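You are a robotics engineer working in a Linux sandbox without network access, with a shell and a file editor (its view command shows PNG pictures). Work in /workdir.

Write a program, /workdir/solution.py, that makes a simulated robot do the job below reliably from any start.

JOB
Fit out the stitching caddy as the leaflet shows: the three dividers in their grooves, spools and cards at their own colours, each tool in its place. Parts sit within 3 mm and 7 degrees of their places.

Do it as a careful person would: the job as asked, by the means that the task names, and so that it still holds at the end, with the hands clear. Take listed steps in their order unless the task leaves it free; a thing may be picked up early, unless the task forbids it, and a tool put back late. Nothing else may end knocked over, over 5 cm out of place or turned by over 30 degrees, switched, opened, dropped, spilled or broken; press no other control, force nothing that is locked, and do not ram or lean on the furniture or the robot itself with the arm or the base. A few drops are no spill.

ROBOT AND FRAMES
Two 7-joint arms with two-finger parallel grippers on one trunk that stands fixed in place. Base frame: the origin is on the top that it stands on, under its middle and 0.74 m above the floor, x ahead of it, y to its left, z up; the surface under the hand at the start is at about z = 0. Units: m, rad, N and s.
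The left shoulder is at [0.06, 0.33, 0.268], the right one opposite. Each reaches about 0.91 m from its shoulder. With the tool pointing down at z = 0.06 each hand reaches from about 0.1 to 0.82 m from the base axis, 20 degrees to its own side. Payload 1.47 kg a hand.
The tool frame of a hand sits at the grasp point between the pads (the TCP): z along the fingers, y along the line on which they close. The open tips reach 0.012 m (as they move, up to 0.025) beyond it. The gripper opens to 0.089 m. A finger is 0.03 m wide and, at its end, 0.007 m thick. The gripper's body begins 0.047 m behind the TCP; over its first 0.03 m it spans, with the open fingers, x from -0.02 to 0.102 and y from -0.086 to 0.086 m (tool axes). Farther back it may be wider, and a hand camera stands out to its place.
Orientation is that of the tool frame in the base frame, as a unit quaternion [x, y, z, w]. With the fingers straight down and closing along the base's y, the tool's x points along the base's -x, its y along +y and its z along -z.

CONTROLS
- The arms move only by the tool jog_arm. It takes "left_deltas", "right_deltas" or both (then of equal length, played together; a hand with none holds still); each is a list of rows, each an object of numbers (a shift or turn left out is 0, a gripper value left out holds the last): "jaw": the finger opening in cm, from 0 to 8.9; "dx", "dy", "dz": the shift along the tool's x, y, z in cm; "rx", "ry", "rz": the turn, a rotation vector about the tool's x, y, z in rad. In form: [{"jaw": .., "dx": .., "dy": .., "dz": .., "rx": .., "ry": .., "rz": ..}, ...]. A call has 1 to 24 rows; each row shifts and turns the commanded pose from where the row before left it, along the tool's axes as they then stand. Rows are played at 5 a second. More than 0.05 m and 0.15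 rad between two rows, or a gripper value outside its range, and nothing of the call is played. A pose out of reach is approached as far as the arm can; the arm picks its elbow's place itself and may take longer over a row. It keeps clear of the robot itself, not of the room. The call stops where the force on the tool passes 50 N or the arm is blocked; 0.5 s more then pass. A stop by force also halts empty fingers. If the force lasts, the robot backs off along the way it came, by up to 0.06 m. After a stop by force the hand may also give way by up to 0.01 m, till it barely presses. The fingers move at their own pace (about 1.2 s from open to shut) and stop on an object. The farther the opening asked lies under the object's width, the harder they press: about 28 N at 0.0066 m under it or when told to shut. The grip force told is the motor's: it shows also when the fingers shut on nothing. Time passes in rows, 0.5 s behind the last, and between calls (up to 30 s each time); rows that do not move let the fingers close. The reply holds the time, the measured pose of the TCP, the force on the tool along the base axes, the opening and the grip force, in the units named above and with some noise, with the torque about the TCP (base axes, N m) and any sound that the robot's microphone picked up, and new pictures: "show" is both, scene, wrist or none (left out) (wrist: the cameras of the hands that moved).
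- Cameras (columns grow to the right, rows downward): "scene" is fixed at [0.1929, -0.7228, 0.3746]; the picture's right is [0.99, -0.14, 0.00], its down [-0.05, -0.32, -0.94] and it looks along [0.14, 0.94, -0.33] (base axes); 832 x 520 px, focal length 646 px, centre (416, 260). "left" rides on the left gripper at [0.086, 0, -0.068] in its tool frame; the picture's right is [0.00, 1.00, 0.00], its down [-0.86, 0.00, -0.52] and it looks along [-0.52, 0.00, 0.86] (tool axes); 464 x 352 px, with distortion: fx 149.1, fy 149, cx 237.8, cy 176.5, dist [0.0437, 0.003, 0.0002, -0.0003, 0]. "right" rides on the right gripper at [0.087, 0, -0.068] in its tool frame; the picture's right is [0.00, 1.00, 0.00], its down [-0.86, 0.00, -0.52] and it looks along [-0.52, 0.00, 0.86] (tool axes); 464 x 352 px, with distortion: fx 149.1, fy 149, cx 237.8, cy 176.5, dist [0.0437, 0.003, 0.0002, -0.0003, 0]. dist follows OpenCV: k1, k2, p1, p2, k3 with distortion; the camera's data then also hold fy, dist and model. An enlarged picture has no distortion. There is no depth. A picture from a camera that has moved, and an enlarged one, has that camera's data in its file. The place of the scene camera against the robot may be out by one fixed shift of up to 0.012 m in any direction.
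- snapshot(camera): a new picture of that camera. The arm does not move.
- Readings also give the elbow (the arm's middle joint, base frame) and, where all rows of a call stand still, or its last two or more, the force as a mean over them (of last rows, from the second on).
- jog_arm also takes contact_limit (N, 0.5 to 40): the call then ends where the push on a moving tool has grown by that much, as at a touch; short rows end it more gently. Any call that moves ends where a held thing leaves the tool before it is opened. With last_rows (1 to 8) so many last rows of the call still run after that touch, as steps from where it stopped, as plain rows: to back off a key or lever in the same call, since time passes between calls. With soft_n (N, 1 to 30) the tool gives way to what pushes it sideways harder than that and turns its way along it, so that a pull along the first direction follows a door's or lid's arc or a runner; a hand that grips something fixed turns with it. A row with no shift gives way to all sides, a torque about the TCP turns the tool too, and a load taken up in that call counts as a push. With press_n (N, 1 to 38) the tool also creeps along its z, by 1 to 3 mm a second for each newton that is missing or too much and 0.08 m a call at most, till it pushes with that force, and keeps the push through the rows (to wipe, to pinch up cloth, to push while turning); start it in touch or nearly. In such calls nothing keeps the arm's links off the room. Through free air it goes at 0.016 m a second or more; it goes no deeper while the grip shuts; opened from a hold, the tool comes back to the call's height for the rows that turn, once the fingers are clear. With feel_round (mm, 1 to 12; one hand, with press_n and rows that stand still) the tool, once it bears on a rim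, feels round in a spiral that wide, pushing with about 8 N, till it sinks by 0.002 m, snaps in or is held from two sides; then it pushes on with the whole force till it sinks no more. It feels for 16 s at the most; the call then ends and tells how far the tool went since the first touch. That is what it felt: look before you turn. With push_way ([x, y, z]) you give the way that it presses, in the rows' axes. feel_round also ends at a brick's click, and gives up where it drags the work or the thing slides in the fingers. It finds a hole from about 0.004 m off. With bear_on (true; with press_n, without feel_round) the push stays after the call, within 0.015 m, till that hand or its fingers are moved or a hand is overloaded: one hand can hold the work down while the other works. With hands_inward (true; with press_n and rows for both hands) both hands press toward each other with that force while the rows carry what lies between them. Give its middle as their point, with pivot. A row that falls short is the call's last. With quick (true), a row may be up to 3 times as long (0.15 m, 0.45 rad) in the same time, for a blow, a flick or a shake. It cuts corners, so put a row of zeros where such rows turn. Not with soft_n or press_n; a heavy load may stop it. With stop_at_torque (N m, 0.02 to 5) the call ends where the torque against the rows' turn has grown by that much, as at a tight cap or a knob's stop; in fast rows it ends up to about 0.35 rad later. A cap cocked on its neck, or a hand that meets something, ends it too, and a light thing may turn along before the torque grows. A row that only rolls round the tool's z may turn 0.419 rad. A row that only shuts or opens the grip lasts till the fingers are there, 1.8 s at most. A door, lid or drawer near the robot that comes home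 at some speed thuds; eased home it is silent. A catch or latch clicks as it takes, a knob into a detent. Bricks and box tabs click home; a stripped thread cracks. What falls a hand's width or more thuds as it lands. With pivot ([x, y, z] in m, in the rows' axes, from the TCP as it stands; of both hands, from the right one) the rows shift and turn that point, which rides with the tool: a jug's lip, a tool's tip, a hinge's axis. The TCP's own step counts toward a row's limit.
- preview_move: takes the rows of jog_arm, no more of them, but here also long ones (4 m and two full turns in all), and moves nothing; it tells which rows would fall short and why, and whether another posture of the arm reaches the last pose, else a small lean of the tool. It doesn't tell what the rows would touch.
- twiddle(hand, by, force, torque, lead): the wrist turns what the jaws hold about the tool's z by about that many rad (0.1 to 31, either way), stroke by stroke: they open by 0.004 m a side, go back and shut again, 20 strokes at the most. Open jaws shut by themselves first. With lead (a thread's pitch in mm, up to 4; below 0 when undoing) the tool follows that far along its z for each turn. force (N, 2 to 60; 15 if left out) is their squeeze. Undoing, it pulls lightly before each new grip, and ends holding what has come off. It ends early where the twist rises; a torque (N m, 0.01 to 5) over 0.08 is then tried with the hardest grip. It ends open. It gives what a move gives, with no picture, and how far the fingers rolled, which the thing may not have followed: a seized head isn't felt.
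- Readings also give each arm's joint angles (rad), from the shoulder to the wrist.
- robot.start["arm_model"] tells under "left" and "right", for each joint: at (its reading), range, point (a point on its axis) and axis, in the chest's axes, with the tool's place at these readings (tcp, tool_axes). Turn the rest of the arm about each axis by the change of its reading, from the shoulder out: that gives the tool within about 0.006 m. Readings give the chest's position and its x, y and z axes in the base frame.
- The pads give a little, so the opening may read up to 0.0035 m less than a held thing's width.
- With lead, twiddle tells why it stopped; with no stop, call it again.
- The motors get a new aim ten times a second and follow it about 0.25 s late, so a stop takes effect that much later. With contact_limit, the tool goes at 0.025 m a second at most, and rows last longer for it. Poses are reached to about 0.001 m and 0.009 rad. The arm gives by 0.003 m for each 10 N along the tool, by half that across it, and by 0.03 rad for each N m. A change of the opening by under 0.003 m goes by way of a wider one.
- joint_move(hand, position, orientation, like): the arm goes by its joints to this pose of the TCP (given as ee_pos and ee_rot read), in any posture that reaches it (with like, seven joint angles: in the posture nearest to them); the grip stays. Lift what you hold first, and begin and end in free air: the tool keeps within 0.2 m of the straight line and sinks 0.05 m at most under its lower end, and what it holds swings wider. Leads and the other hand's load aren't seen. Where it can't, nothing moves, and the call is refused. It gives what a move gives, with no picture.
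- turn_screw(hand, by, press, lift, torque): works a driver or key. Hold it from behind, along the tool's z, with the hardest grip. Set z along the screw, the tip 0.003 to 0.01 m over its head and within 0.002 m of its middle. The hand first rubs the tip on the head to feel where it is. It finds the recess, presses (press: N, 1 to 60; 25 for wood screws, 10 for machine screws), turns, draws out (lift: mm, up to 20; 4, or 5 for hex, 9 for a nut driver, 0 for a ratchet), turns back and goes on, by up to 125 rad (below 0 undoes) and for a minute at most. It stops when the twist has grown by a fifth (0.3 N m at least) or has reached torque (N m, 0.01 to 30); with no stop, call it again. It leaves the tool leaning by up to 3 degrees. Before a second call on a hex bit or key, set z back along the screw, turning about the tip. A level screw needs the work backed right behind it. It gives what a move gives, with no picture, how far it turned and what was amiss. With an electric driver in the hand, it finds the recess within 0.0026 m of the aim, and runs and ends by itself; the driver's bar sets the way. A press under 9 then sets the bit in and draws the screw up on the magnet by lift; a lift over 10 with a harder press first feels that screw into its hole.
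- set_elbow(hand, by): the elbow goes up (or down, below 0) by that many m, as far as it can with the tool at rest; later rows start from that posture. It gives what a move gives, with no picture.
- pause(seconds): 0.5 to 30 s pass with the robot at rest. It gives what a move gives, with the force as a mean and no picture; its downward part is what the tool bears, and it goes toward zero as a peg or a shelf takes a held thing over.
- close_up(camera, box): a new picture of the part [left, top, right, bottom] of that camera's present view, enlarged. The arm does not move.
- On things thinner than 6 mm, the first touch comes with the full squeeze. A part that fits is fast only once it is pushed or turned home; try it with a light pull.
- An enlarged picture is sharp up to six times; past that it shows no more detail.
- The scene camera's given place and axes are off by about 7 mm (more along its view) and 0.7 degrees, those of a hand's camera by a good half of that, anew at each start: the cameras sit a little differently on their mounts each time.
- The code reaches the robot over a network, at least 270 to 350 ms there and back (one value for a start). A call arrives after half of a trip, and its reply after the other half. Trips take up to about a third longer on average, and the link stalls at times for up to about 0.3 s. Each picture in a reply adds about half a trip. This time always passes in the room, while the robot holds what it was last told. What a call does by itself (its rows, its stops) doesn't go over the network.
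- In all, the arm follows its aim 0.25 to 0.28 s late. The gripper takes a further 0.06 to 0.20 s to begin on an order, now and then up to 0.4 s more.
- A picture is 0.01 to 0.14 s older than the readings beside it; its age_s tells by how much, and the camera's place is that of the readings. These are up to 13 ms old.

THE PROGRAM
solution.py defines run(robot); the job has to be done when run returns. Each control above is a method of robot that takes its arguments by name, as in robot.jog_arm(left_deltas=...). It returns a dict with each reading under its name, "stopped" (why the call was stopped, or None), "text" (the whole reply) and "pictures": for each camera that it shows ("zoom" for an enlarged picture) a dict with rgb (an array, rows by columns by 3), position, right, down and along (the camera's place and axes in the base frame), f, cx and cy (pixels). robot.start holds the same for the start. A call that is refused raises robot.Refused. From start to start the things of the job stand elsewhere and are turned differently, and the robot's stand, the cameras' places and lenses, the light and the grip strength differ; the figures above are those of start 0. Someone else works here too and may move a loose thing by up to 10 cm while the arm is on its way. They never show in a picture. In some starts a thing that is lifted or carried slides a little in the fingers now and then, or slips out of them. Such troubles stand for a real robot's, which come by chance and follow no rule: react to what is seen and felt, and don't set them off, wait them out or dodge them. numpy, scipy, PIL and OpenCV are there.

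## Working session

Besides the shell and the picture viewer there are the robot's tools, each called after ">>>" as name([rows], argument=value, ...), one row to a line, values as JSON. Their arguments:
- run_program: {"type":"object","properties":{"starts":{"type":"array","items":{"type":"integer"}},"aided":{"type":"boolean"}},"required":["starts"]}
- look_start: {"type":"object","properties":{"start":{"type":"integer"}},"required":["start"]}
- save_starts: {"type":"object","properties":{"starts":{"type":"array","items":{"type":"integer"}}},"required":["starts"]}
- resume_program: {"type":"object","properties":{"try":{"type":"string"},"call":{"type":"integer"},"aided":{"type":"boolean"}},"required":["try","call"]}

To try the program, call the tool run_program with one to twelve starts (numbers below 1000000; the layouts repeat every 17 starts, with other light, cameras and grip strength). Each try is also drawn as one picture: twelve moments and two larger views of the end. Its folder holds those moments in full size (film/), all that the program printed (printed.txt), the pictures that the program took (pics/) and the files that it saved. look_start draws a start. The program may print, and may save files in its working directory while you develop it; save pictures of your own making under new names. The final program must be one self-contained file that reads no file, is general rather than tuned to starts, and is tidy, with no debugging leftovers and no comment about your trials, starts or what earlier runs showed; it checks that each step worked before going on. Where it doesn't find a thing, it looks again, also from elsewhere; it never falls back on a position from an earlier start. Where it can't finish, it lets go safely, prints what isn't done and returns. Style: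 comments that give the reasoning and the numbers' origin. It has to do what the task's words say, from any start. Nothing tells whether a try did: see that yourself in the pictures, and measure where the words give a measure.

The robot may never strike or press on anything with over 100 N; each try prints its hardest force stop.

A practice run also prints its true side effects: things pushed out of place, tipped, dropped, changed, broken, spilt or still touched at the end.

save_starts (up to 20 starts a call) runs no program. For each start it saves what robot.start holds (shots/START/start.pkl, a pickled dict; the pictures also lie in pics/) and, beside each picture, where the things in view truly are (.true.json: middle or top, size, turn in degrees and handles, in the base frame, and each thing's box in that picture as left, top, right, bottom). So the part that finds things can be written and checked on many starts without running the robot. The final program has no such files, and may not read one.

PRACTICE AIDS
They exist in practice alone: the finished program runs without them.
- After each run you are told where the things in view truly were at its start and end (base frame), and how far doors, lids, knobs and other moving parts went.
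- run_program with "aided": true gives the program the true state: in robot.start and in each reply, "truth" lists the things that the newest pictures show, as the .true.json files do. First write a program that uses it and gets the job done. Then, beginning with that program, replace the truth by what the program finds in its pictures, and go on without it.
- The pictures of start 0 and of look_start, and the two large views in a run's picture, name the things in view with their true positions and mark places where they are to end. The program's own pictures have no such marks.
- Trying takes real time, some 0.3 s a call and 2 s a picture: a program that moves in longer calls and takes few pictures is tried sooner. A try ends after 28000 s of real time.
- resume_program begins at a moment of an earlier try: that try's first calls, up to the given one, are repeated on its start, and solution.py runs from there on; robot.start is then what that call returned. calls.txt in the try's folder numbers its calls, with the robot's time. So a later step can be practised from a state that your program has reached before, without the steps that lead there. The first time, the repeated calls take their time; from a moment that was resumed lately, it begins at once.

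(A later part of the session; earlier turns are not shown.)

```bash
cd /workdir; cat src/40_views.py src/50_search.py
```

```text
# ---------------------------------------------------------------------------
# Pictures, and fitting the edges of a shape to them.
# ---------------------------------------------------------------------------

# The tones of the colours (see View.tone), less that of the table in the same camera.
COLOURS = {
    "table": (0, 0, 0), "felt": (0.17, -0.20, -0.11), "walnut": (0.38, -0.29, -0.91),
    "oak": (0.33, -0.42, -0.30), "beech": (0.31, -0.36, -0.13), "birch": (0.22, -0.28, 0.03),
    "pine": (0.34, -0.46, -0.16), "red": (0.95, -0.05, -1.0), "yellow": (0.29, -0.85, -0.50),
    "green": (-0.17, -0.48, -0.95), "blue": (-0.14, 0.29, -0.90), "teal": (-0.48, -0.10, -0.82),
    "orange": (0.70, -0.66, -0.65), "purple": (0.38, 0.33, -0.75), "pink": (0.64, 0.09, -0.40),
    "velvet": (0.88, -0.05, -0.59), "enamel": (-0.42, 0.0, -0.82), "brass": (0.2, -0.5, -0.5),
    "steel": (0.06, -0.03, -0.15), "white": (0.14, -0.11, -0.03),
}


class View:
    """An enlarged picture (these have no distortion), with the fingers as they stood in it."""

    # Brightness and two colour differences: an edge may show in any of them.
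    CHANNELS = np.array([[0.33, 0.34, 0.33], [1, -1, 0], [0.5, 0.5, -1]], np.float32)

    def __init__(self, picture, camera, fingers=None):
        left, _, right = np.linalg.svd(np.stack([picture[k] for k in ("right", "down", "along")], 1))
        self.told = pose(picture["position"], left @ right)
        self.camera = camera
        self.fingers = fingers
        self.focal = picture["f"]
        self.centre = np.array([picture["cx"], picture["cy"]]) - 0.5   # told from the pixel's corner
        self.rgb = np.asarray(picture["rgb"])
        self.size = np.array(self.rgb.shape[1::-1])
        self.maps = {}

    @property
    def pose(self):
        return self.told @ self.camera.pose

    def channels(self):
        return cv2.GaussianBlur(self.rgb.astype(np.float32), (0, 0), 0.7) @ self.CHANNELS.T

    def tone(self):
        """log(red / green), log(blue / green) and log(brightness); the 8 calms the grain in the dark."""
        logs = np.log(cv2.GaussianBlur(self.rgb.astype(np.float32), (0, 0), 1.0) + 8)
        return logs @ np.array([[1, -1, 0], [0, -1, 1], [1 / 3] * 3], np.float32).T

    def depth(self):
        """How far the sight through each pixel is free: not at all where the hand's own fingers are."""
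        mask = np.ones(self.rgb.shape[:2], np.float32)
        for corners in self.fingers.shape.hulls:
            pixels = self.project(carry(self.fingers.pose, corners))[0]
            cv2.fillConvexPoly(mask, cv2.convexHull(pixels.round().astype(np.int32)), 0)
        return 10 * cv2.erode(mask, np.ones((5, 5), np.uint8))

    def explained(self):
        """From 0 to 1: how far a pixel shows nothing new."""
        return self.likeness("table")

    def likeness(self, colour):
        """From 0 to 1: how like that colour each pixel is."""
        red, blue, light = cv2.split(self.tone - self.camera.table)
        mean_red, mean_blue, mean_light = COLOURS[colour]
        strength, hue = math.hypot(mean_red, mean_blue), math.atan2(mean_blue, mean_red)
        # Shade and sheen change how strong a colour looks by a quarter, but hardly its hue.
        along = (red * math.cos(hue) + blue * math.sin(hue) - strength) / (0.018 + 0.22 * strength)
        across = (blue * math.cos(hue) - red * math.sin(hue)) / (0.018 + 0.06 * strength)
        off = along ** 2 + across ** 2 + ((light - mean_light) / 0.4) ** 2
        return 1 / (1 + (off / 4) ** 2)

    def evidence(self, colour):
        """From 0 to 255: how far each pixel shows something new of that colour."""
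        if colour not in self.maps:
            self.maps[colour] = (255 * self.likeness(colour) * (1 - self.explained)).astype(np.uint8)
        return self.maps[colour]

    def expect(self, things):
        """Allow for known things: for what they hide, and for their colours, which parts share."""
        rows, columns = np.mgrid[1:self.size[1]:3, 1:self.size[0]:3]
        rays, eye = self.rays(np.column_stack([columns.ravel(), rows.ravel()])), self.pose[:3, 3]
        depth, colours = np.full(len(rays), 10, np.float32), np.full(len(rays), "table", object)
        for thing in things:
            into = inverse(thing.pose)
            near = np.flatnonzero(np.linalg.norm(np.cross(unit(rays), thing.middle - eye), axis=1) < 0.7 * thing.shape.size)
            share, piece = thing.shape.entry(carry(into, eye), carry(into, eye + rays[near]))
            met = share < depth[near]
            depth[near[met]], colours[near[met]] = share[met], np.array(thing.shape.colours)[piece[met]]

        def spread(values):
            coarse = cv2.dilate(values.reshape(rows.shape).astype(np.float32), np.ones((3, 3), np.uint8))
            return cv2.resize(coarse, tuple(self.size), interpolation=cv2.INTER_NEAREST)

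        self.depth, self.maps = np.minimum(self.depth, spread(depth) + 0.003), {}
        for colour in set(colours):
            self.explained = np.maximum(self.explained, self.likeness(colour) * spread(colours == colour))

    def sample(self, to_camera, points, colour):
        """For points of a body in each of these poses: the evidence of a colour there, and which are in sight."""
        lens = np.array([[self.focal, 0, self.centre[0], 0], [0, self.focal, self.centre[1], 0], [0, 0, 1, 0]])
        rows = (lens @ to_camera).astype(np.float32).swapaxes(0, 1)
        u, v, depth = rows @ np.vstack([points.T, np.ones(len(points))]).astype(np.float32)
        at = u / np.maximum(depth, 0.01), v / np.maximum(depth, 0.01)
        seen = (depth > 0.01) & (depth < cv2.remap(self.depth, *at, cv2.INTER_NEAREST))
        return cv2.remap(self.evidence(colour), *at, cv2.INTER_NEAREST) * np.float32(1 / 255), seen

    def rays(self, pixels):
        return np.column_stack([(pixels - self.centre) / self.focal, np.ones(len(pixels))]) @ self.pose[:3, :3].T

    def pixels(self, local):
        """The pixels of points in the camera's frame, and which of them are in the picture."""
        depth = np.maximum(local[..., 2:], 0.01)
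        pixels = local[..., :2] / depth * self.focal + self.centre
        within = (pixels > 3) & (pixels < self.size - 4)
        return pixels, (local[..., 2] > 0.01) & within[..., 0] & within[..., 1]

    def project(self, points):
        return self.pixels(carry(inverse(self.pose), points))

    def hidden(self, points, bodies):
        """Which points lie behind the fingers or behind one of these bodies."""
        eye = self.pose[:3, 3]
        short_of_point = 1 - 0.6 * MM / np.linalg.norm(points - eye, axis=1)
        result = np.zeros(len(points), bool)
        for body in list(bodies) + ([self.fingers] if self.fingers else []):
            into = inverse(body.pose)
            result |= body.shape.entry(carry(into, eye), carry(into, points))[0] < short_of_point
        return result

    def in_shade(self, points):
        """Which points lie between nearly shut pads, where it is too dark to see an edge."""
        _, half_gap, tip = np.abs(self.fingers.shape.corners[3])
        x, y, z = carry(inverse(self.fingers.pose), points).T
        return (half_gap < 0.004) & (np.abs(x + 0.002) < 0.016) & (np.abs(y) < 0.006) & (z < tip + 0.003)

    def nearest_edges(self, pixels, normals, reach):
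        """How far along each normal the best edge lies, in pixels, and its strength."""
        steps = np.arange(-reach - 1.5, reach + 1.51, 0.5)
        along = normals[:, ::-1] * (-1, 1)
        profile = 0
        for offset in (-1.5, 0, 1.5):
            at = (pixels[:, None] + normals[:, None] * steps[:, None] + along[:, None] * offset).astype(np.float32)
            profile = profile + cv2.remap(self.channels, at[..., 0], at[..., 1], cv2.INTER_LINEAR,
                                          borderMode=cv2.BORDER_REPLICATE) / 3
        slope = np.linalg.norm(profile[:, 2:] - profile[:, :-2], axis=2)
        before, middle, after, steps = slope[:, :-2], slope[:, 1:-1], slope[:, 2:], steps[2:-2]
        merit = np.where((middle >= after) & (middle > before), middle * np.exp(-0.72 * (steps / reach) ** 2), 0)
        best = merit.argmax(1)
        a, b, c = (m[np.arange(len(best)), best] for m in (before, middle, after))
        return steps[best] + 0.25 * (a - c) / np.minimum(a - 2 * b + c, -1e-6), b * (merit.max(1) > 0)


def edge_terms(view, body, others, reach):
    """For each edge point in sight: the miss in pixels, a weight, and how the miss changes
    with the poses of the body and of the camera."""
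    to_camera = inverse(view.pose) @ body.pose
    points, tangents, shown = body.shape.all_edges(inverse(to_camera)[:3, 3])
    local = carry(to_camera, points)
    pixels, inside = view.pixels(local)
    keep = np.flatnonzero(shown & inside)
    placed = carry(body.pose, points[keep])
    keep = keep[~view.hidden(placed, {body, *others}) & ~view.in_shade(placed)]
    if not len(keep):
        return np.zeros(0), np.zeros(0), np.zeros((0, 6)), np.zeros((0, 6))
    points, local, pixels = points[keep], local[keep], pixels[keep]
    along = unit(view.pixels(local + tangents[keep] @ to_camera[:3, :3].T * 1e-4)[0] - pixels)
    normals = along[:, ::-1] * (-1, 1)
    miss, strength = view.nearest_edges(pixels, normals, max(1.5, reach * view.focal / np.median(local[:, 2])))
    depth = local[:, 2:]
    rate = np.hstack([normals, -(normals * local[:, :2]).sum(1, keepdims=True) / depth]) * view.focal / depth
    own = rate @ to_camera[:3, :3]
    # Grain alone makes slopes of up to some 4 grey levels a pixel; 20 is a plain edge.
    weight = np.where(strength > 4, np.minimum(strength / 20, 1), 0)
    return miss, weight, np.hstack([own, np.cross(points, own)]), -np.hstack([rate, np.cross(local, rate)])


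def fit(views, bodies, doubts, reaches, others=()):
    """Move bodies and cameras till the edges of the bodies lie on those in the pictures.

    doubts gives, for all that may move, how far it may be off: three shifts and three
    turns in its own axes. reaches (mm) tell how far to look for an edge, round by round.
    Returns the share of the edge points in sight that have met their edge, each counted by
    how much of the pose hangs on it."""
    if not views:
        return 0.0
    movers = list(doubts)
    stiffness = 1 / np.maximum(np.concatenate([doubts[m] for m in movers]), 1e-7) ** 2
    total = np.zeros(len(stiffness))
    for reach in reaches:
        misses, weights, rates, scales = [], [], [], []
        for view, body in itertools.product(views, bodies):
            miss, weight, by_body, by_camera = edge_terms(view, body, [*bodies, *others], reach * MM)
            misses.append(miss)
            weights.append(weight)
            scales.append(np.linalg.norm(by_body[:, :3], axis=1))
            rates.append(np.hstack([by_body * (m is body) + by_camera * (m is view.camera) for m in movers]))
        miss, weight, rate = np.concatenate(misses), np.concatenate(weights), np.vstack(rates)
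        if np.count_nonzero(weight) < 8:
            return 0.0
        step = np.zeros(len(total))
        for _ in range(10):
            left = miss - rate @ step
            # While the reach is long, a point that is far from its edge still has a say.
            spread = max(0.3, 1.5 * np.median(np.abs(left[weight > 0])), 1.2 * (reach - reaches[-1]))
            # Neighbouring points err alike, so each counts as if it were good to 3 spreads.
            trust = weight / (1 + (left / spread) ** 2) / (3 * spread) ** 2
            step = np.linalg.solve((rate.T * trust) @ rate + np.diag(stiffness),
                                   (rate.T * trust) @ miss - stiffness * total)
        total += step
        for mover, six in zip(movers, step.reshape(-1, 6)):
            mover.pose = mover.pose @ nudge(six)
    met = (weight > 0) & (np.abs(miss - rate @ step) < np.maximum(1.2, 0.25 * MM * np.concatenate(scales)))
    leverage = (rate * np.linalg.solve(rate.T @ rate + np.diag(stiffness), rate.T).T).sum(1)
    return float(np.average(met, weights=leverage + leverage.mean() / 2))


# ---------------------------------------------------------------------------
# Finding a thing by its colours: many poses are tried at once.
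# ---------------------------------------------------------------------------

GOOD_FIT = 0.78       # of a thing in its true pose some 0.9 of the edges fit, in a false one under 0.6

Finding = collections.namedtuple("Finding", "merit share pose")
merit_of = operator.attrgetter("merit")


def table_tone(views):
    """The tone of the pale blue table: the commonest one near where it usually lies."""
    tones = np.vstack([view.tone[::6, ::6].reshape(-1, 3) for view in views])
    tones = tones[(np.hypot(tones[:, 0] + 0.09, tones[:, 1] - 0.04) < 0.13) & (tones[:, 2] > 4.6)]
    crowd = cKDTree(tones[::8, :2]).query_ball_point(tones[::40, :2], 0.015, return_length=True)
    near = np.linalg.norm(tones[:, :2] - tones[::40][crowd.argmax(), :2], axis=1) < 0.02
    return np.median(tones[near], 0)


def colour_score(views, shape, poses, doubt=0.3):
    """For each pose, from 0 to 1: how far the shape's colours are where it would be, and
    are not just outside it. doubt is how many blank views count against all of them."""
    total, weight = np.zeros(len(poses)), np.full(len(poses), doubt)
    for view in views:
        to_camera = inverse(view.pose) @ poses
        centres = to_camera[:, :3, :3] @ shape.middle + to_camera[:, :3, 3]
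        margin = shape.size / 2 * view.focal / np.maximum(centres[:, 2:], 0.05)
        near = (np.abs(view.pixels(centres)[0] - view.size / 2) < view.size / 2 + margin).all(1)
        if not near.any():
            continue
        to_camera = to_camera[near]
        sight = np.einsum("nij,ni->nj", to_camera[:, :3, :3], -unit(centres[near])).astype(np.float32)

        def sample(points, weights, colour):
            evidence, seen = view.sample(to_camera, points, colour)
            return np.array([(weights * seen * evidence).sum(1), (weights * seen).sum(1), weights.sum(1)])

        on = off = 0
        for colour, (points, normals, halo, ways) in shape.swatches.items():
            on = on + sample(points, np.maximum(sight @ normals.T, 0), colour)
            if len(halo):
                off = off + sample(halo, np.abs(sight @ ways.T) < 0.35, colour)
        share = on[1] / (on[2] + 1e-6)
        total[near] += share * (on[0] / (on[1] + 1e-6) - (off[0] + 0.1) / (off[1] + 1))
        weight[near] += share
    return total / weight


def jostle(shape, start, spread, count, chance):
    """Poses strewn round a start. spread: shifts along the shape's axes, turns about its middle."""
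    steps = chance.normal(size=(count, 6)) * spread
    moves = np.tile(np.eye(4), (count, 1, 1))
    moves[:, :3, :3] = turn(steps[:, 3:])
    moves[:, :3, 3] = shape.middle + steps[:, :3] - moves[:, :3, :3] @ shape.middle
    return start @ moves


def polish(views, shape, start, spread, chance):
    """The pose near a start at which the colours fit best."""
    for k in range(4):
        poses = jostle(shape, start, np.multiply(spread, 0.55 ** k), 40 * np.count_nonzero(spread), chance)
        poses[0] = start
        start = poses[colour_score(views, shape, poses, doubt=0.05).argmax()]
    return start


def doubts_of(thing, where, shift):
    """How far a thing may be off this pose. One that stands on the table can only slide and turn."""
    angle = 2 * shift / thing.shape.size
    free = tilt_of(where) > 1e-3 or abs(where[2, 3]) > 1e-4
    return np.array([shift, shift, shift * free, angle * free, angle * free, angle * (thing.period > 0)])


def lock_on(views, thing, doubt, others=(), tries=4):
    """Fit a thing's edges from its present pose; where few of them fit, try again from other
    poses near by. Returns the share of edges that fit."""
    chance = np.random.default_rng(0)
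    start, best = thing.pose, (-1.0, thing.pose)
    first_reach = min(max(doubt[:3]) / MM, 5.0, thing.shape.size / MM / 10)
    for k in range(tries):
        if k:
            guess = jostle(thing.shape, start, np.multiply(doubt, 0.5 * (k > 1)), 1, chance)[0]
            thing.pose = polish(views, thing.shape, guess, doubt, chance)
        share = fit(views, [thing], {thing: doubt}, np.geomspace(max(first_reach, 1), 0.7, 6), others)
        best = max(best, (share, thing.pose), key=lambda entry: entry[0])
        if share > GOOD_FIT:
            break
        thing.pose = start
    share, thing.pose = best
    return share


def edges_met(views, thing, others):
    """The plain share of a thing's edges that the pictures show just where it is thought to be."""
    return fit(views, [thing], {thing: np.zeros(6)}, [0.7], others)


def assess(views, thing, start, doubt, others, tries=1):
    """What the pictures make of the guess that a thing has this pose."""
    trial = Body(thing.shape, start)
    near = [view for view in views if view.project(carry(start, thing.shape.corners))[1].any()]
    share = lock_on(near, trial, doubt, others, tries)
    if carry(trial.pose, thing.shape.corners)[:, 2].min() < -0.004:    # sunk into the table
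        share = 0.0
    return Finding(share * colour_score(views, thing.shape, trial.pose[None])[0], share, trial.pose)


def grid_step(thing):
    return max(thing.shape.size / 25, 0.004)


def likeliest(views, thing, poses, others, count):
    """Of many rough poses, the few that suit the colours best; then their edges have to fit as well."""
    shape, chance, found = thing.shape, np.random.default_rng(0), []
    if not len(poses):
        return found
    scores = np.concatenate([colour_score(views, shape, some) for some in batches(poses, 3000)])
    middles = poses[:, :3, :3] @ shape.middle + poses[:, :3, 3]
    while len(found) < count and scores.max() > 0.07:
        best = scores.argmax()
        agreement = (poses[:, :3, :3] * poses[best, :3, :3]).sum(1)
        alike = (agreement[:, 2] > 0.9) & ((np.abs(agreement[:, 1]) > 0.9) | (thing.period == 0))
        scores[alike & (np.linalg.norm(middles - middles[best], axis=1) < min(shape.size / 2, 0.03))] = 0
        doubt = doubts_of(thing, poses[best], grid_step(thing))
        found.append(assess(views, thing, polish(views, shape, poses[best], doubt, chance), doubt, others))
    return found


def yaws_for(thing, period):
    """Turns about the vertical, in steps that move a thing's ends by 12 mm at most."""
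    count = max(1, round(period / min(0.35, 0.025 / thing.shape.size)))
    return turn(np.outer(np.arange(count) * period / count, UP))


def standing_poses(views, thing, allowed):
    """Rough poses of a thing that stands on the table: each patch of its key colour, at every turn."""
    key, cell, spots = thing.shape.swatches[thing.key][0].mean(0), grid_step(thing), []
    for view in views:
        rows, columns = np.nonzero((view.evidence(thing.key)[::3, ::3] > 150) & (view.depth[::3, ::3] > 0))
        rays, eye = view.rays(np.column_stack([columns, rows]) * 3.0), view.pose[:3, 3]
        rays = rays[rays[:, 2] < -0.3]
        spots.append(eye + rays * (key[2] - eye[2]) / rays[:, 2:])
    spots = np.unique(np.round(np.vstack(spots)[:, :2] / cell), axis=0) * cell
    turned = np.array([pose(-axes @ key * (1, 1, 0), axes) for axes in yaws_for(thing, thing.period)])
    poses = np.tile(turned, (np.count_nonzero(allowed(spots)), 1, 1, 1))
    poses[..., :2, 3] += spots[allowed(spots), None]
    return poses.reshape(-1, 4, 4)


class Relief:
    """How high things stand over each 2 mm square of the table."""

    CELL, COUNT = 0.002, 1400

    def __init__(self, things, margin=0.0):
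        heights = np.zeros((self.COUNT, self.COUNT), np.float32)
        hulls = [carry(thing.pose, hull) for thing in things for hull in thing.shape.hulls]
        for hull in sorted(hulls, key=lambda hull: hull[:, 2].max()):
            cv2.fillConvexPoly(heights, cv2.convexHull(self.cells(hull) + self.COUNT // 2), hull[:, 2].max())
        self.heights = cv2.dilate(heights, np.ones((2 * round(margin / self.CELL) + 1,) * 2, np.uint8)).ravel()

    def cells(self, points):
        return np.round(points[..., :2] / self.CELL).astype(np.int32)

    def index(self, points):
        return self.cells(points) @ np.array([1, self.COUNT], np.int32)

    def at(self, index):
        return self.heights.take(index + (self.COUNT + 1) * (self.COUNT // 2), mode="clip")


def fallen_poses(views, part, allowed, relief):
    """Rough poses of a part that has come to rest anyhow, on the table or on other things."""
    shape, cell = part.shape, grid_step(part)
    # Over which spots does something of its key colour show, from all sides?
    spots = np.mgrid[-0.1:0.7:cell, -0.9:0.9:cell].reshape(2, -1).T
    spots = spots[allowed(spots)]
    columns, heights = np.tile(np.eye(4), (len(spots), 1, 1)), np.outer(np.arange(0.004, 0.07, 0.008), UP)
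    columns[:, :2, 3] = spots
    votes, count = 0, 0.7
    for view in views:
        samples = [view.sample(inverse(view.pose) @ some, heights, part.key) for some in batches(columns, 30000)]
        evidence, seen = map(np.vstack, zip(*samples))
        votes, count = votes + evidence * seen, count + seen
    votes = (votes / count).max(1)
    spots = spots[[k for k in np.argsort(-votes)[:250] if votes[k] > 0.15]]
    # There it is lowered, at every turn and tilt, till it touches. It can rest only
    # where no tilt near by lets its middle sink lower.
    rolls = np.arange(7 if part.reversible else 13) * math.pi / 12
    pitches = np.arange(-4, 5) * min(0.26, 0.016 / shape.size) if part.period else [0]
    tilts = np.array([[turn([0, pitch, 0]) @ turn([roll, 0, 0]) for roll in rolls] for pitch in pitches])
    turns = yaws_for(part, 2 * math.pi)[:, None, None] @ tilts
    key = shape.swatches[part.key][0].mean(0)
    probes = (shape.cloud[::len(shape.cloud) // 110] - key) @ turns.swapaxes(-1, -2)
    offsets, hang, poses = relief.index(probes), probes[..., 2].astype(np.float32), [np.zeros((0, 4, 4))]
    for spot in spots:
        height = (relief.at(relief.index(spot) + offsets) - hang).max(-1)
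        level = height + (turns @ (shape.middle - key))[..., 2]
        rests = (level <= minimum_filter(level, (1, 3, 3), mode="nearest")) & (height < 0.08)
        found = np.tile(np.eye(4), (np.count_nonzero(rests), 1, 1))
        found[:, :3, :3] = turns[rests]
        found[:, :3, 3] = (*spot, 0) + np.outer(height[rests], UP) - turns[rests] @ key
        poses.append(found)
    return np.vstack(poses)
```

```bash
cd /workdir; cat src/30_things.py src/35_gripper.py dev/hooks.py dev/lib.py
```

```text
# ---------------------------------------------------------------------------
# The kit, in mm, as measured in enlarged pictures. Each part has its origin in
# the middle of its foot and z up; a flat part lies in its x-z plane. The caddy
# has x along its length, from the spools to the cards.
# ---------------------------------------------------------------------------

FLOOR = 8.0           # top of the caddy's felt
RIM = 35.8            # top of its walls
ROW = 36.0            # the two rows of places lie this far to either side
GROOVE = 38.0         # the short dividers stand this far from the middle
PEGS = {"blue": (-59, -ROW), "green": (-95, -ROW), "yellow": (-59, ROW), "red": (-95, ROW)}
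SLOTS = {"teal": (95, -ROW), "orange": (59, -ROW), "purple": (95, ROW), "pink": (59, ROW)}
RING, CUP, POST = (0, -ROW), (-17, ROW), (18, ROW)
SIDES = (-1, 1)


def caddy_shape():
    shape = Shape()
    long, wide, long_in, wide_in = 119.65, 74.65, 113.2, 68.2
    shape.box((-long_in, long_in), (-wide_in, wide_in), (0, FLOOR), "felt", edges=False)
    for s in SIDES:
        shape.box((-long, long), (s * wide_in, s * wide), (0, RIM), "walnut", edges=False)
        shape.box((s * long_in, s * long), (-wide, wide), (0, RIM), "walnut", edges=False)
        for x, y, z, out in ((long, wide, RIM, s), (long_in, wide_in, RIM, -s), (long_in, wide_in, FLOOR, -s)):
            shape.line((-x, s * y, z), (x, s * y, z), UP, (0, out, 0))
            shape.line((s * x, -y, z), (s * x, y, z), UP, (out, 0, 0))
        for k in SIDES:
            shape.box((s * long_in, s * (long_in - 4)), (k * 3.5, k * 7.45), (FLOOR, RIM), "walnut")
            for x in (-GROOVE, GROOVE):
                shape.box((x + k * 3.5, x + k * 7.45), (s * wide_in, s * (wide_in - 4)), (FLOOR, RIM), "walnut")
    for colour, (x, y) in PEGS.items():
        shape.lathe(x, y, [(11.9, FLOOR, colour), (11.9, FLOOR + 0.2, colour)])
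        shape.lathe(x, y, [(3.1, FLOOR, colour), (3.1, 30.25, colour), (2.15, 32, colour)])
    for colour, (x, y) in SLOTS.items():
        top = 16.6
        for s in SIDES:
            shape.box((x + s * 1.6, x + s * 5.85), (y - 21.9, y + 21.9), (FLOOR, top), colour, edges=False)
            shape.box((x - 5.85, x + 5.85), (y + s * 17.8, y + s * 21.9), (FLOOR, top), colour, edges=False)
            for dx, dy, z, out in ((5.85, 21.9, FLOOR, s), (5.85, 21.9, top, s), (1.6, 17.8, top, -s)):
                shape.line((x + s * dx, y - dy, z), (x + s * dx, y + dy, z), UP, (out, 0, 0))
                shape.line((x - dx, y + s * dy, z), (x + dx, y + s * dy, z), UP, (0, out, 0))
    shape.lathe(*RING, [(23.25, FLOOR, "oak"), (23.25, 15.2, "oak")], bore=19.7)
    shape.lathe(*CUP, [(13.3, FLOOR, "oak"), (13.3, 21.2, "oak")], bore=9.55)
    shape.lathe(*POST, [(r, z, "oak") for r, z in ((9.4, FLOOR), (9.4, 28), (6.1, 28), (6.1, 38.2), (5, 40.2))])
    return shape


def spool_shape(colour):
    return Shape().lathe(0, 0, [(14, 0, "beech"), (14.9, 0.9, "beech"), (14.9, 3, "beech"), (13.5, 4.9, "beech"),
                                (13.5, 34.9, colour), (14.9, 36.8, "beech"), (14.9, 38.9, "beech"),
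                                (14, 39.8, "oak")], bore=4.1)


def pincushion_shape():
    return Shape().lathe(0, 0, [(17.5, 0, "oak"), (18.9, 1.4, "oak"), (18.9, 28, "oak"), (17.85, 29.4, "oak"),
                                (19.2, 35.6, "velvet"), (15.7, 43.5, "velvet"), (13.2, 45.8, "velvet"),
                                (3, 48, "velvet")])


def needle_case_shape():
    return Shape().lathe(0, 0, [(8.0, 0, "enamel"), (8.87, 1.5, "enamel"), (8.87, 46, "enamel"), (8.87, 49, "brass"),
                                (8.87, 62, "enamel"), (6.9, 65, "enamel"), (2, 67, "enamel")])


def thimble_shape():
    return Shape().lathe(0, 0, [(r, z, "steel") for r, z in ((9.7, 0), (9.7, 1.8), (8.95, 2.5), (7.63, 19), (5.7, 21.6))])


def mirrored(half):
    """A whole outline from its right half, which runs from the foot to the top."""
    return half + [(-x, z) for x, z in reversed(half)]


def card_shape(colour):
    floss = [(7.6, -3.8), (12.9, -2.6), (13.8, -0.8), (13.8, 0.8), (12.9, 2.6), (7.6, 3.8)]
    shape = Shape().bundle(mirrored(floss), 12.9, 33.1, colour)
    for tab in ([(15.5, 0), (17, 1.5), (17, 11.1), (13, 12.1)], [(13, 34), (17, 35), (17, 44.5), (15.5, 46)]):
        shape.slab(mirrored(tab), 2.1, "white").outline(mirrored(tab), 2.1)
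    return shape


def short_divider_shape():
    shape = Shape().outline([(-67.3, 0), (67.3, 0), (67.3, 28), (5.35, 28), (3.6, 26.25), (3.6, 13.7),
                             (-3.6, 13.7), (-3.6, 26.25), (-5.35, 28), (-67.3, 28)], 5.9)
    for xs, zs in (((-67.3, 67.3), (0, 13.7)), ((-67.3, -3.6), (13.7, 28)), ((3.6, 67.3), (13.7, 28))):
        shape.box(xs, (-2.95, 2.95), zs, "oak", edges=False)
    return shape


def handle_divider_shape():
    shape = Shape()
    shape.outline(mirrored([(34.5, 0), (34.5, 14.4), (41.5, 14.4), (41.5, 0), (112.4, 0), (112.4, 28), (62, 28),
                            (43, 69), (40.7, 72.8), (34.6, 75.5)]), 5.9)
    shape.outline(mirrored([(23, 61.4), (28, 56.9), (28, 48.4), (23, 43.9)]), 5.9)
    for half in ([(34.5, 0), (34.5, 14.4)], [(112.4, 14.4), (112.4, 28)], [(62, 28), (54.6, 43.9)],
                 [(46.5, 61.4), (40.7, 72.8), (34.6, 75.5)]):
        shape.slab(mirrored(half), 5.9, "oak")
    for s in SIDES:
        shape.slab([(s * 28, 43.9), (s * 54.6, 43.9), (s * 46.5, 61.4), (s * 28, 61.4)], 5.9, "oak")
        shape.box((s * 41.5, s * 112.4), (-2.95, 2.95), (0, 14.4), "oak", edges=False)
    return shape


def rack_shape(length, width, height, colour):
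    return Shape().box((-length / 2, length / 2), (-width / 2, width / 2), (0, height), colour)


class Thing(Body):
    """key is the colour to look for; after a turn by period about its z it looks the same (0: round)."""

    def __init__(self, name, shape, key, period):
        super().__init__(shape)
        self.name, self.key, self.period = name, key, period
        self.lost = True      # then its pose, if it has one, is only where it was last seen

    @property
    def middle(self):
        return carry(self.pose, self.shape.middle)

    @property
    def cloud(self):
        return carry(self.pose, self.shape.cloud)

    def resting(self, tilt, height=0.0):
        """Its pose when it is tipped over by this angle with its lowest point at this height."""
        tipped = pose(axes=turn([tilt, 0, 0] if self.period else [0, tilt, 0]))
        return shifted(tipped, UP * (height - carry(tipped, self.shape.corners)[:, 2].min()))


class Part(Thing):
    """place: x, y, z and turn of its seat in the caddy. entry: height of the rim that its foot
    meets first, and play: how far it may be off there along its x and y. The pads take it at the
    height hold, where it is width wide."""

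    def __init__(self, name, shape, key, period, place, entry, play, hold, width):
        super().__init__(name, shape, key, period)
        x, y, z, yaw = place
        self.seat = upright(x * MM, y * MM, yaw, z * MM)
        self.entry, self.hold, self.width = (entry - z) * MM, hold * MM, width * MM
        self.play = np.array(play) * MM
        self.reversible = name.endswith(("spool", "card"))    # both its ends are alike
        self.seated = False
        self.home = None      # where it stood at the start
        # How far it may be off in a slot or on a peg.
        self.snug = MM * np.array([1, 1, 1, 2 / shape.size, 2 / shape.size, (period > 0) / shape.size])

    @property
    def alike(self):
        """The turns that leave it as it is."""
        count = 2 if self.period else 24
        turns = [upright(0, 0, 2 * math.pi * k / count) for k in range(count)]
        upended = pose(2 * self.shape.middle, turn([0, math.pi, 0]))
        return turns + [spin @ upended for spin in turns if self.reversible]


def parts_in_order():
    """The leaflet's steps: short dividers, spools, cards, tools, and the handle divider last."""
    flat, across = math.pi, math.pi / 2
    parts = [Part("short divider", short_divider_shape(), "oak", flat,
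                  (s * GROOVE, 0, FLOOR, across), RIM, (0.9, 0.55), 22, 5.9) for s in SIDES]
    # The pads stay above the caddy's walls on a spool, and above the floss on a card.
    parts += [Part(f"{colour} spool", spool_shape(colour), colour, 0,
                   (*xy, FLOOR, 0), 32, (1.1, 1.1), 37, 29.8) for colour, xy in PEGS.items()]
    parts += [Part(f"{colour} card", card_shape(colour), colour, flat,
                   (*xy, FLOOR, across), 16.6, (1.5, 0.55), 44, 2.1) for colour, xy in SLOTS.items()]
    return parts + [
        Part("thimble", thimble_shape(), "steel", 0, (*POST, 28, 0), 40.2, (1.5, 1.5), 13, 17.6),
        Part("needle case", needle_case_shape(), "enamel", 0, (*CUP, FLOOR, 0), 21.2, (0.8, 0.8), 54, 17.7),
        Part("pincushion", pincushion_shape(), "velvet", 0, (*RING, FLOOR, 0), 15.2, (0.8, 0.8), 28, 38),
        Part("handle divider", handle_divider_shape(), "oak", flat, (0, 0, FLOOR, 0), RIM, (0.8, 0.55), 64, 5.9)]


# ---------------------------------------------------------------------------
# The gripper, in mm along the tool's axes: the sizes that are given, and what
# each hand's camera shows of its own fingers and of the other hand.
# ---------------------------------------------------------------------------

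WIDE_OPEN = 0.089
# Where a hand's camera is said to sit. The camera's place in a picture is steadier
# than the reading of the tool's pose, so the tool's pose is taken from it.
CAMERA_SEAT = pose((0.0865, 0, -0.068), np.array([[0, 1, 0], [-0.8556, 0, -0.5176], [-0.5176, 0, 0.8556]]).T)


def tip_depth(opening):
    """How far the fingertips reach beyond the TCP: the fingers swing on 55 mm links."""
    return (math.sqrt(55 ** 2 - (opening / MM / 2 - 9) ** 2) - 29.9) * MM


@functools.cache
def gripper_shape(opening_mm, whole=True):
    """The whole hand, or only what its own camera sees of it."""
    shape = Shape()
    pad, tip = opening_mm / 2, tip_depth(opening_mm * MM) / MM
    for s in SIDES:
        shape.box((-15, 15), (s * pad, s * (pad + 7)), (tip - 40, tip), "black")
        shape.box((-9, 9), (s * (pad + 7), s * (pad + 14)), (tip - 40, tip - 11), "black", edges=False)
        link = [(pad + 2, tip - 38), (pad + 18, tip - 38), (55 + opening_mm * 0.42, -42), (pad * 0.5, -55)]
        shape.piece([(x, s * y, z) for x in (-13, 13) for y, z in link], "black")
    shape.box((-27, 27), (-55, 55), (-80, -47), "white", edges=False)
    if whole:
        shape.box((-58, 50), (-55, 55), (-260, -80), "white", edges=False)
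        shape.box((27, 104), (-18, 18), (-110, -62), "black", edges=False)
    return shape


# ======================= development hooks (not part of the program) =======================
import pickle as _pk, time as _time, traceback as _tb, os as _os, builtins as _bi
_LOG=open('log.txt','w'); _REC=[]; _N=[0]; _T0=_time.process_time(); _TRUTH={}
_CFG=dict(budget=1400,drop=None,only=None)
def _cpu(): return round(_time.process_time()-_T0)
def _log(*a): _LOG.write(f'[{len(_REC)}] '+' '.join(str(x) for x in a)+'\n'); _LOG.flush()
def print(*a,**k): _log('PRINT',*a); _bi.print(*a,**k)
def _r(x,n=1,k=1000): return np.round(np.asarray(x,float)*k,n).tolist()
def _p(P): return f'{_r(P[:3,3])} rot {_r(np.degrees(rotation_of(P)),1,1)}'
class _Budget(BaseException): pass
def _kind(thing): return {'spool':'spool','card':'card'}.get(thing.name.split()[-1],thing.name)
def _true(thing,at=None):
    at=thing.middle if at is None else at
    ts=[t for t in _TRUTH.get('now',[]) if _kind(thing) in t['name'] and 'centre' in t]
    if not ts: return ''
    t=min(ts,key=lambda t:np.linalg.norm(t['centre']-at)); return f"TRUE off {_r(t['centre']-at)} tilt {t['tilt']} yaw {t['yaw']}"
class _Rec:
    def __init__(s,robot): s._r=robot; s.start=robot.start; s.Refused=robot.Refused
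    def __getattr__(s,name):
        def call(**kw):
            if len(_REC)>_CFG['budget']: raise _Budget()
            try: r=getattr(s._r,name)(**kw)
            except s.Refused as e: _REC.append((name,kw,('refused',str(e)))); _log(name,'REFUSED',str(e)[:200]); raise
            c={k:v for k,v in r.items() if k not in('pictures','arm_model')}
            c['pictures']={k:{**p,'rgb':cv2.imencode('.png',np.asarray(p['rgb']))[1]} for k,p in (r.get('pictures') or {}).items()}
            _REC.append((name,kw,c))
            if name=='close_up' and r.get('truth'): _TRUTH['now']=r['truth']
            if name in('jog_arm','joint_move'):
                h=kw.get('hand') or ('left' if 'left_deltas' in kw else 'right')
                _log(name[:3],h[0],len(kw.get(h+'_deltas',[])),{k:v for k,v in kw.items() if k in('contact_limit','press_n','soft_n','feel_round')} or '','t',r['clock'],_r(r[h+'_ee_pos']),'F',r[h+'_wrist_force'],'o',_r(r[h+'_opening']),r[h+'_gripper_force'],'q7',r[h+'_joint angles'][6],('STOP '+r['stopped'][:(40 if 'as much as was asked' in r['stopped'] else 300)]) if r['stopped'] else '',('SOUND '+str(r['sound'])) if r.get('sound') else '')
                if r['stopped'] and 'as much as was asked' not in r['stopped']: _log('   TEXT',[l for l in r['text'].split('\n') if not l.startswith(('left','right','chest','clock'))])
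            elif name=='preview_move' and 'fall short' in r['text']: _log('preview',r['text'][:230].replace('\n',' '))
            return r
        return call
def _overlay(v,bodies,others,text):
    im=cv2.resize(v.rgb,None,fx=1.5,fy=1.5,interpolation=cv2.INTER_CUBIC)
    for b in bodies:
        P,_,sh=b.shape.all_edges(carry(inverse(b.pose),v.pose[:3,3])); P=carry(b.pose,P[sh]); px,ins=v.project(P)
        k=np.flatnonzero(ins); k=k[~v.hidden(P[k],{*bodies,*others})]
        for u in px[k]: cv2.circle(im,tuple(np.round(((u+0.5)*1.5-0.5)*8).astype(int)),7,(0,255,255),-1,cv2.LINE_AA,3)
    cv2.putText(im,text,(4,16),0,0.55,(255,0,0),2); return im
_FITS=[]; _SEARCHES=[]; _STATES=[]; _JOB=[]; _AIR=[]
_vinit=View.__init__
def _vi(s,*a,**k): _vinit(s,*a,**k); s.idx=len(_REC)-1
View.__init__=_vi
def _vd(v): return dict(idx=v.idx,cam=v.camera.pose.copy(),table=getattr(v.camera,'table',None),tool=v.fingers.pose,opening=float(np.abs(v.fingers.shape.corners[:8,1]).min()*2000))
def _state(sc): return dict(n=len(_REC),things=[(t.name,None if t.pose is None else t.pose.copy(),t.lost,getattr(t,'seated',None)) for t in [sc.caddy,sc.divider_rack,sc.card_rack,*sc.parts]],home=[p.home for p in sc.parts],cams={k:(h.camera.pose.copy(),getattr(h.camera,'table',None),h.trim) for k,h in sc.hands.items()},air=_AIR[0] if _AIR else None)
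def _keep(views,thing,name,q,P,doubt,others):
    _N[0]+=1
    _FITS.append(dict(n=_N[0],name=name,q=q,start=P,pose=thing.pose.copy(),doubt=doubt,views=[_vd(v) for v in views],others=[(getattr(o,'name',''),o.pose.copy()) for o in others]))
    _os.makedirs('ov',exist_ok=True); cv2.imwrite(f'ov/{_N[0]:03d}.jpg',_overlay(views[-1],[thing],others,f'{_N[0]} {name} {q:.2f}')[:,:,::-1])
_lock=lock_on
def lock_on(views,thing,doubt,others=(),tries=4,**kw):
    P=thing.pose.copy(); q=_lock(views,thing,doubt,others,tries,**kw)
    if tries>1 and views:
        name=getattr(thing,'name','trial'); _keep(views,thing,name,q,P,doubt,others)
        _log(f'  fit#{_N[0]}',name,f'q={q:.2f}',f'col={colour_score(views,thing.shape,thing.pose[None],0.05)[0]:.2f}','moved',_p(inverse(P)@thing.pose),_true(thing) if name!='trial' else '')
    return q
_met=edges_met
def edges_met(views,thing,others): q=_met(views,thing,others); _log('  met',f'{q:.2f}'); return q
def _wrap(cls,name,after=None,before=None):
    f=getattr(cls,name)
    def g(self,*a,**k):
        if before: before(self,*a,**k)
        r=f(self,*a,**k)
        if after: after(self,r,*a,**k)
        return r
    setattr(cls,name,g)
def _found(sc,r,part,views,*a,**k):
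    _log('  search',part.name,len(views),[(round(float(m),2),round(q,2),_r(carry(p,part.shape.middle),0),round(math.degrees(tilt_of(p)))) for m,q,p in r[:4]],'cpu',_cpu(),_true(part,carry(r[0].pose,part.shape.middle)) if r else '')
    _SEARCHES.append(dict(n=len(_REC),name=part.name,index=sc.parts.index(part),views=[_vd(v) for v in views],found=[tuple(f) for f in r],state=_state(sc)))
    if r and views and len(views)<6: _keep(views,Body(part.shape,r[0].pose),'found '+part.name,r[0].share,r[0].pose,None,sc.known(part)); _log(f'  fit#{_N[0]} found q={r[0].share:.2f}')
_wrap(Scene,'findings',_found)
_wrap(Scene,'calibrate',lambda s,r,h,*a:_log('CAL',h.side,r,_p(h.camera.pose),'caddy',_p(s.caddy.pose)))
_wrap(Scene,'locate',lambda s,r,t,*a:_log('LOC',t.name,r,_p(t.pose) if t.pose is not None else '','cpu',_cpu()))
_wrap(Scene,'map_free_air',lambda s,r,*a:_AIR.append(np.packbits(s.free_air)))
def _plan(s,r,p):
    r,f=r; k=r.start@r.grip.tool
    _log('PLAN',p.name,r.hand.side,round(r.cost,2),f.__name__,'pick',_r(k[:3,3],0),_r(r.hand.polar(k),2,1),'place',_r(r.place[:3,3],0),_r(r.hand.polar(r.place),2,1),'z',_r(k[:3,2],2,1),_r(r.place[:3,2],2,1),'gap',r.grip.gap,'cpu',_cpu())
_wrap(Job,'choose',_plan,before=lambda s,p,*a:_STATES.append((p.name,_state(s.scene))))
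_wrap(Job,'fit_in',before=lambda s,p:_log('=====',p.name,'cpu',_cpu()))
_wrap(Job,'inspect',before=lambda s:_log('=====','inspect','cpu',_cpu()))
_wrap(Job,'__init__',lambda s,r,*a:_JOB.append(s))
_wrap(Scene,'sits',lambda s,r,p,*a:_log('SITS',p.name,r,_r(np.linalg.norm(p.middle-carry(s.seat(p),p.shape.middle))),round(math.degrees(tilt_of(p.pose)),1)))
_wrap(Job,'sight',lambda s,r,h,*a:_log('  miss',_r(s.miss(h),2),'in hand',_p(h.in_hand@pose(axes=DOWN))))
_wrap(Job,'line_up',lambda s,r,h,*a:_log('  lined',_r(s.miss(h),2)))
# letting go on the way, to practise finding and taking up what has fallen
_DROPPED=set(); _carry_over=Job.carry_over
def _co(self,hand,place):
    part=hand.part; cfg=_CFG['drop']
    if not cfg or id(part) in _DROPPED: return _carry_over(self,hand,place)
    _DROPPED.add(id(part)); rng=np.random.default_rng(int(abs(self.scene.caddy.pose[0,3])*1e6)+len(_DROPPED))
    if rng.random()>cfg: return _carry_over(self,hand,place)
    move=hand.move
    def cut(*poses,touch=None,**k):
        if touch or len(poses)<2: return move(*poses,touch=touch,**k)
        hand.move=move; steps=hand.steps(poses,0.02,0.09); n=max(1,int(len(steps)*rng.uniform(0.1,1.0)))
        while n>20: hand.jog(steps[:18]); steps=steps[18:]; n-=18
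        steps=steps[:n+2]; rows=hand.rows(steps); rs=rows[f'{hand.side}_deltas']
        rs[max(0,n-2)]['jaw']=hand.grip.width*100+0.6
        _log('DROP',part.name); hand.part=None; hand.note(hand.robot.jog_arm(**rows),steps[-1]); hand.part=None; part.pose=hand.tool@hand.in_hand; part.lost=True
        raise Setback('let go for practice')
    hand.move=cut
    try: return _carry_over(self,hand,place)
    finally: hand.__dict__.pop('move',None)
Job.carry_over=_co
_run=run
def run(robot):
    try: _run(_Rec(robot))
    except _Budget: _log('BUDGET'); _bi.print('budget')
    except Exception: _log(_tb.format_exc()); _bi.print(_tb.format_exc()[-900:])
    finally:
        st={k:v for k,v in robot.start.items()}
        _pk.dump((st,_REC),open('rec.pkl','wb')); _pk.dump((_FITS,_STATES),open('fits.pkl','wb')); _pk.dump(_SEARCHES,open('searches.pkl','wb'))
        import resource as _rs; _log('END cpu',_cpu(),'MB',_rs.getrusage(_rs.RUSAGE_SELF).ru_maxrss//1000)
import pickle,glob,json,sys,re,time,os
for f in sorted(glob.glob('/workdir/src/*.py')): exec(compile(open(f).read(),f,'exec'))
from mont import mont
def draw(v,bodies,others=(),scale=2,col=(0,255,255),im=None):
    if im is None: im=cv2.resize(v.rgb,None,fx=scale,fy=scale,interpolation=cv2.INTER_CUBIC)
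    for b in bodies:
        P,_,sh=b.shape.all_edges(carry(inverse(b.pose),v.pose[:3,3])); P=carry(b.pose,P[sh]); px,ins=v.project(P)
        k=np.flatnonzero(ins); k=k[~v.hidden(P[k],{*bodies,*others})]
        for u in px[k]: cv2.circle(im,tuple(np.round(((u+0.5)*scale-0.5)*8).astype(int)),6,col,-1,cv2.LINE_AA,3)
    return im
class Run:
    """Recorded run: views and states."""
    def __init__(s,name):
        s.start,s.rec=pickle.load(open(f'/workdir/runs/{name}/rec.pkl','rb')); s.fits,s.states=pickle.load(open(f'/workdir/runs/{name}/fits.pkl','rb')); s.name=name
    def view(s,d,cam=None):
        p=s.rec[d['idx']][2]['pictures']['zoom']; p={**p,'rgb':cv2.imdecode(p['rgb'],1)}
        if cam is None: cam=Body(where=d['cam']); cam.table=d['table']
        v=View(p,cam); v.fingers=Body(gripper_shape(round(d['opening']),False),d['tool']); v.idx=d['idx']; return v
    def view_at(s,i,state=-1):
        side=s.rec[i][1]['camera']; cp,tb,_=s.states[state][1]['cams'][side]
        r=next(s.rec[k][2] for k in range(i,-1,-1) if isinstance(s.rec[k][2],dict) and side+'_opening' in s.rec[k][2])
        v=s.view(dict(idx=i,cam=cp,table=tb,opening=r[side+'_opening']*1000,tool=np.eye(4))); v.fingers.pose=v.told@inverse(CAMERA_SEAT); return v
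    def job(s,k=0,st=None):
        class R: start=s.start; Refused=ValueError
        job=Job(R()); sc=job.scene; st=st or s.states[k][1]
        for t,(n,p,lost,seated) in zip([sc.caddy,sc.divider_rack,sc.card_rack,*sc.parts],st['things']): t.pose,t.lost=p,lost; t.seated=seated
        for side,h in sc.hands.items(): h.camera.pose,h.camera.table,h.trim=st['cams'][side]
        if st.get('air') is not None: sc.free_air=np.unpackbits(st['air']).reshape(sc.free_air.shape)>0
        elif st.get('views'):
            vs=[s.view(d,sc.hands[s.rec[d['idx']][1]['camera']].camera) for d in st['views']]
            s0=s.states[0][1]; keep=[(t,t.pose,t.lost) for t in sc.parts]
            for t,(n,p,lost,_) in zip(sc.parts,s0['things'][3:]): t.pose,t.lost=p,lost
            sc.map_free_air(vs)
            for t,p,l in keep: t.pose,t.lost=p,l
        for t,p in zip(sc.parts,st.get('home') or [x[1] for x in s.states[0][1]['things'][3:]]): t.home=p
        return job
```

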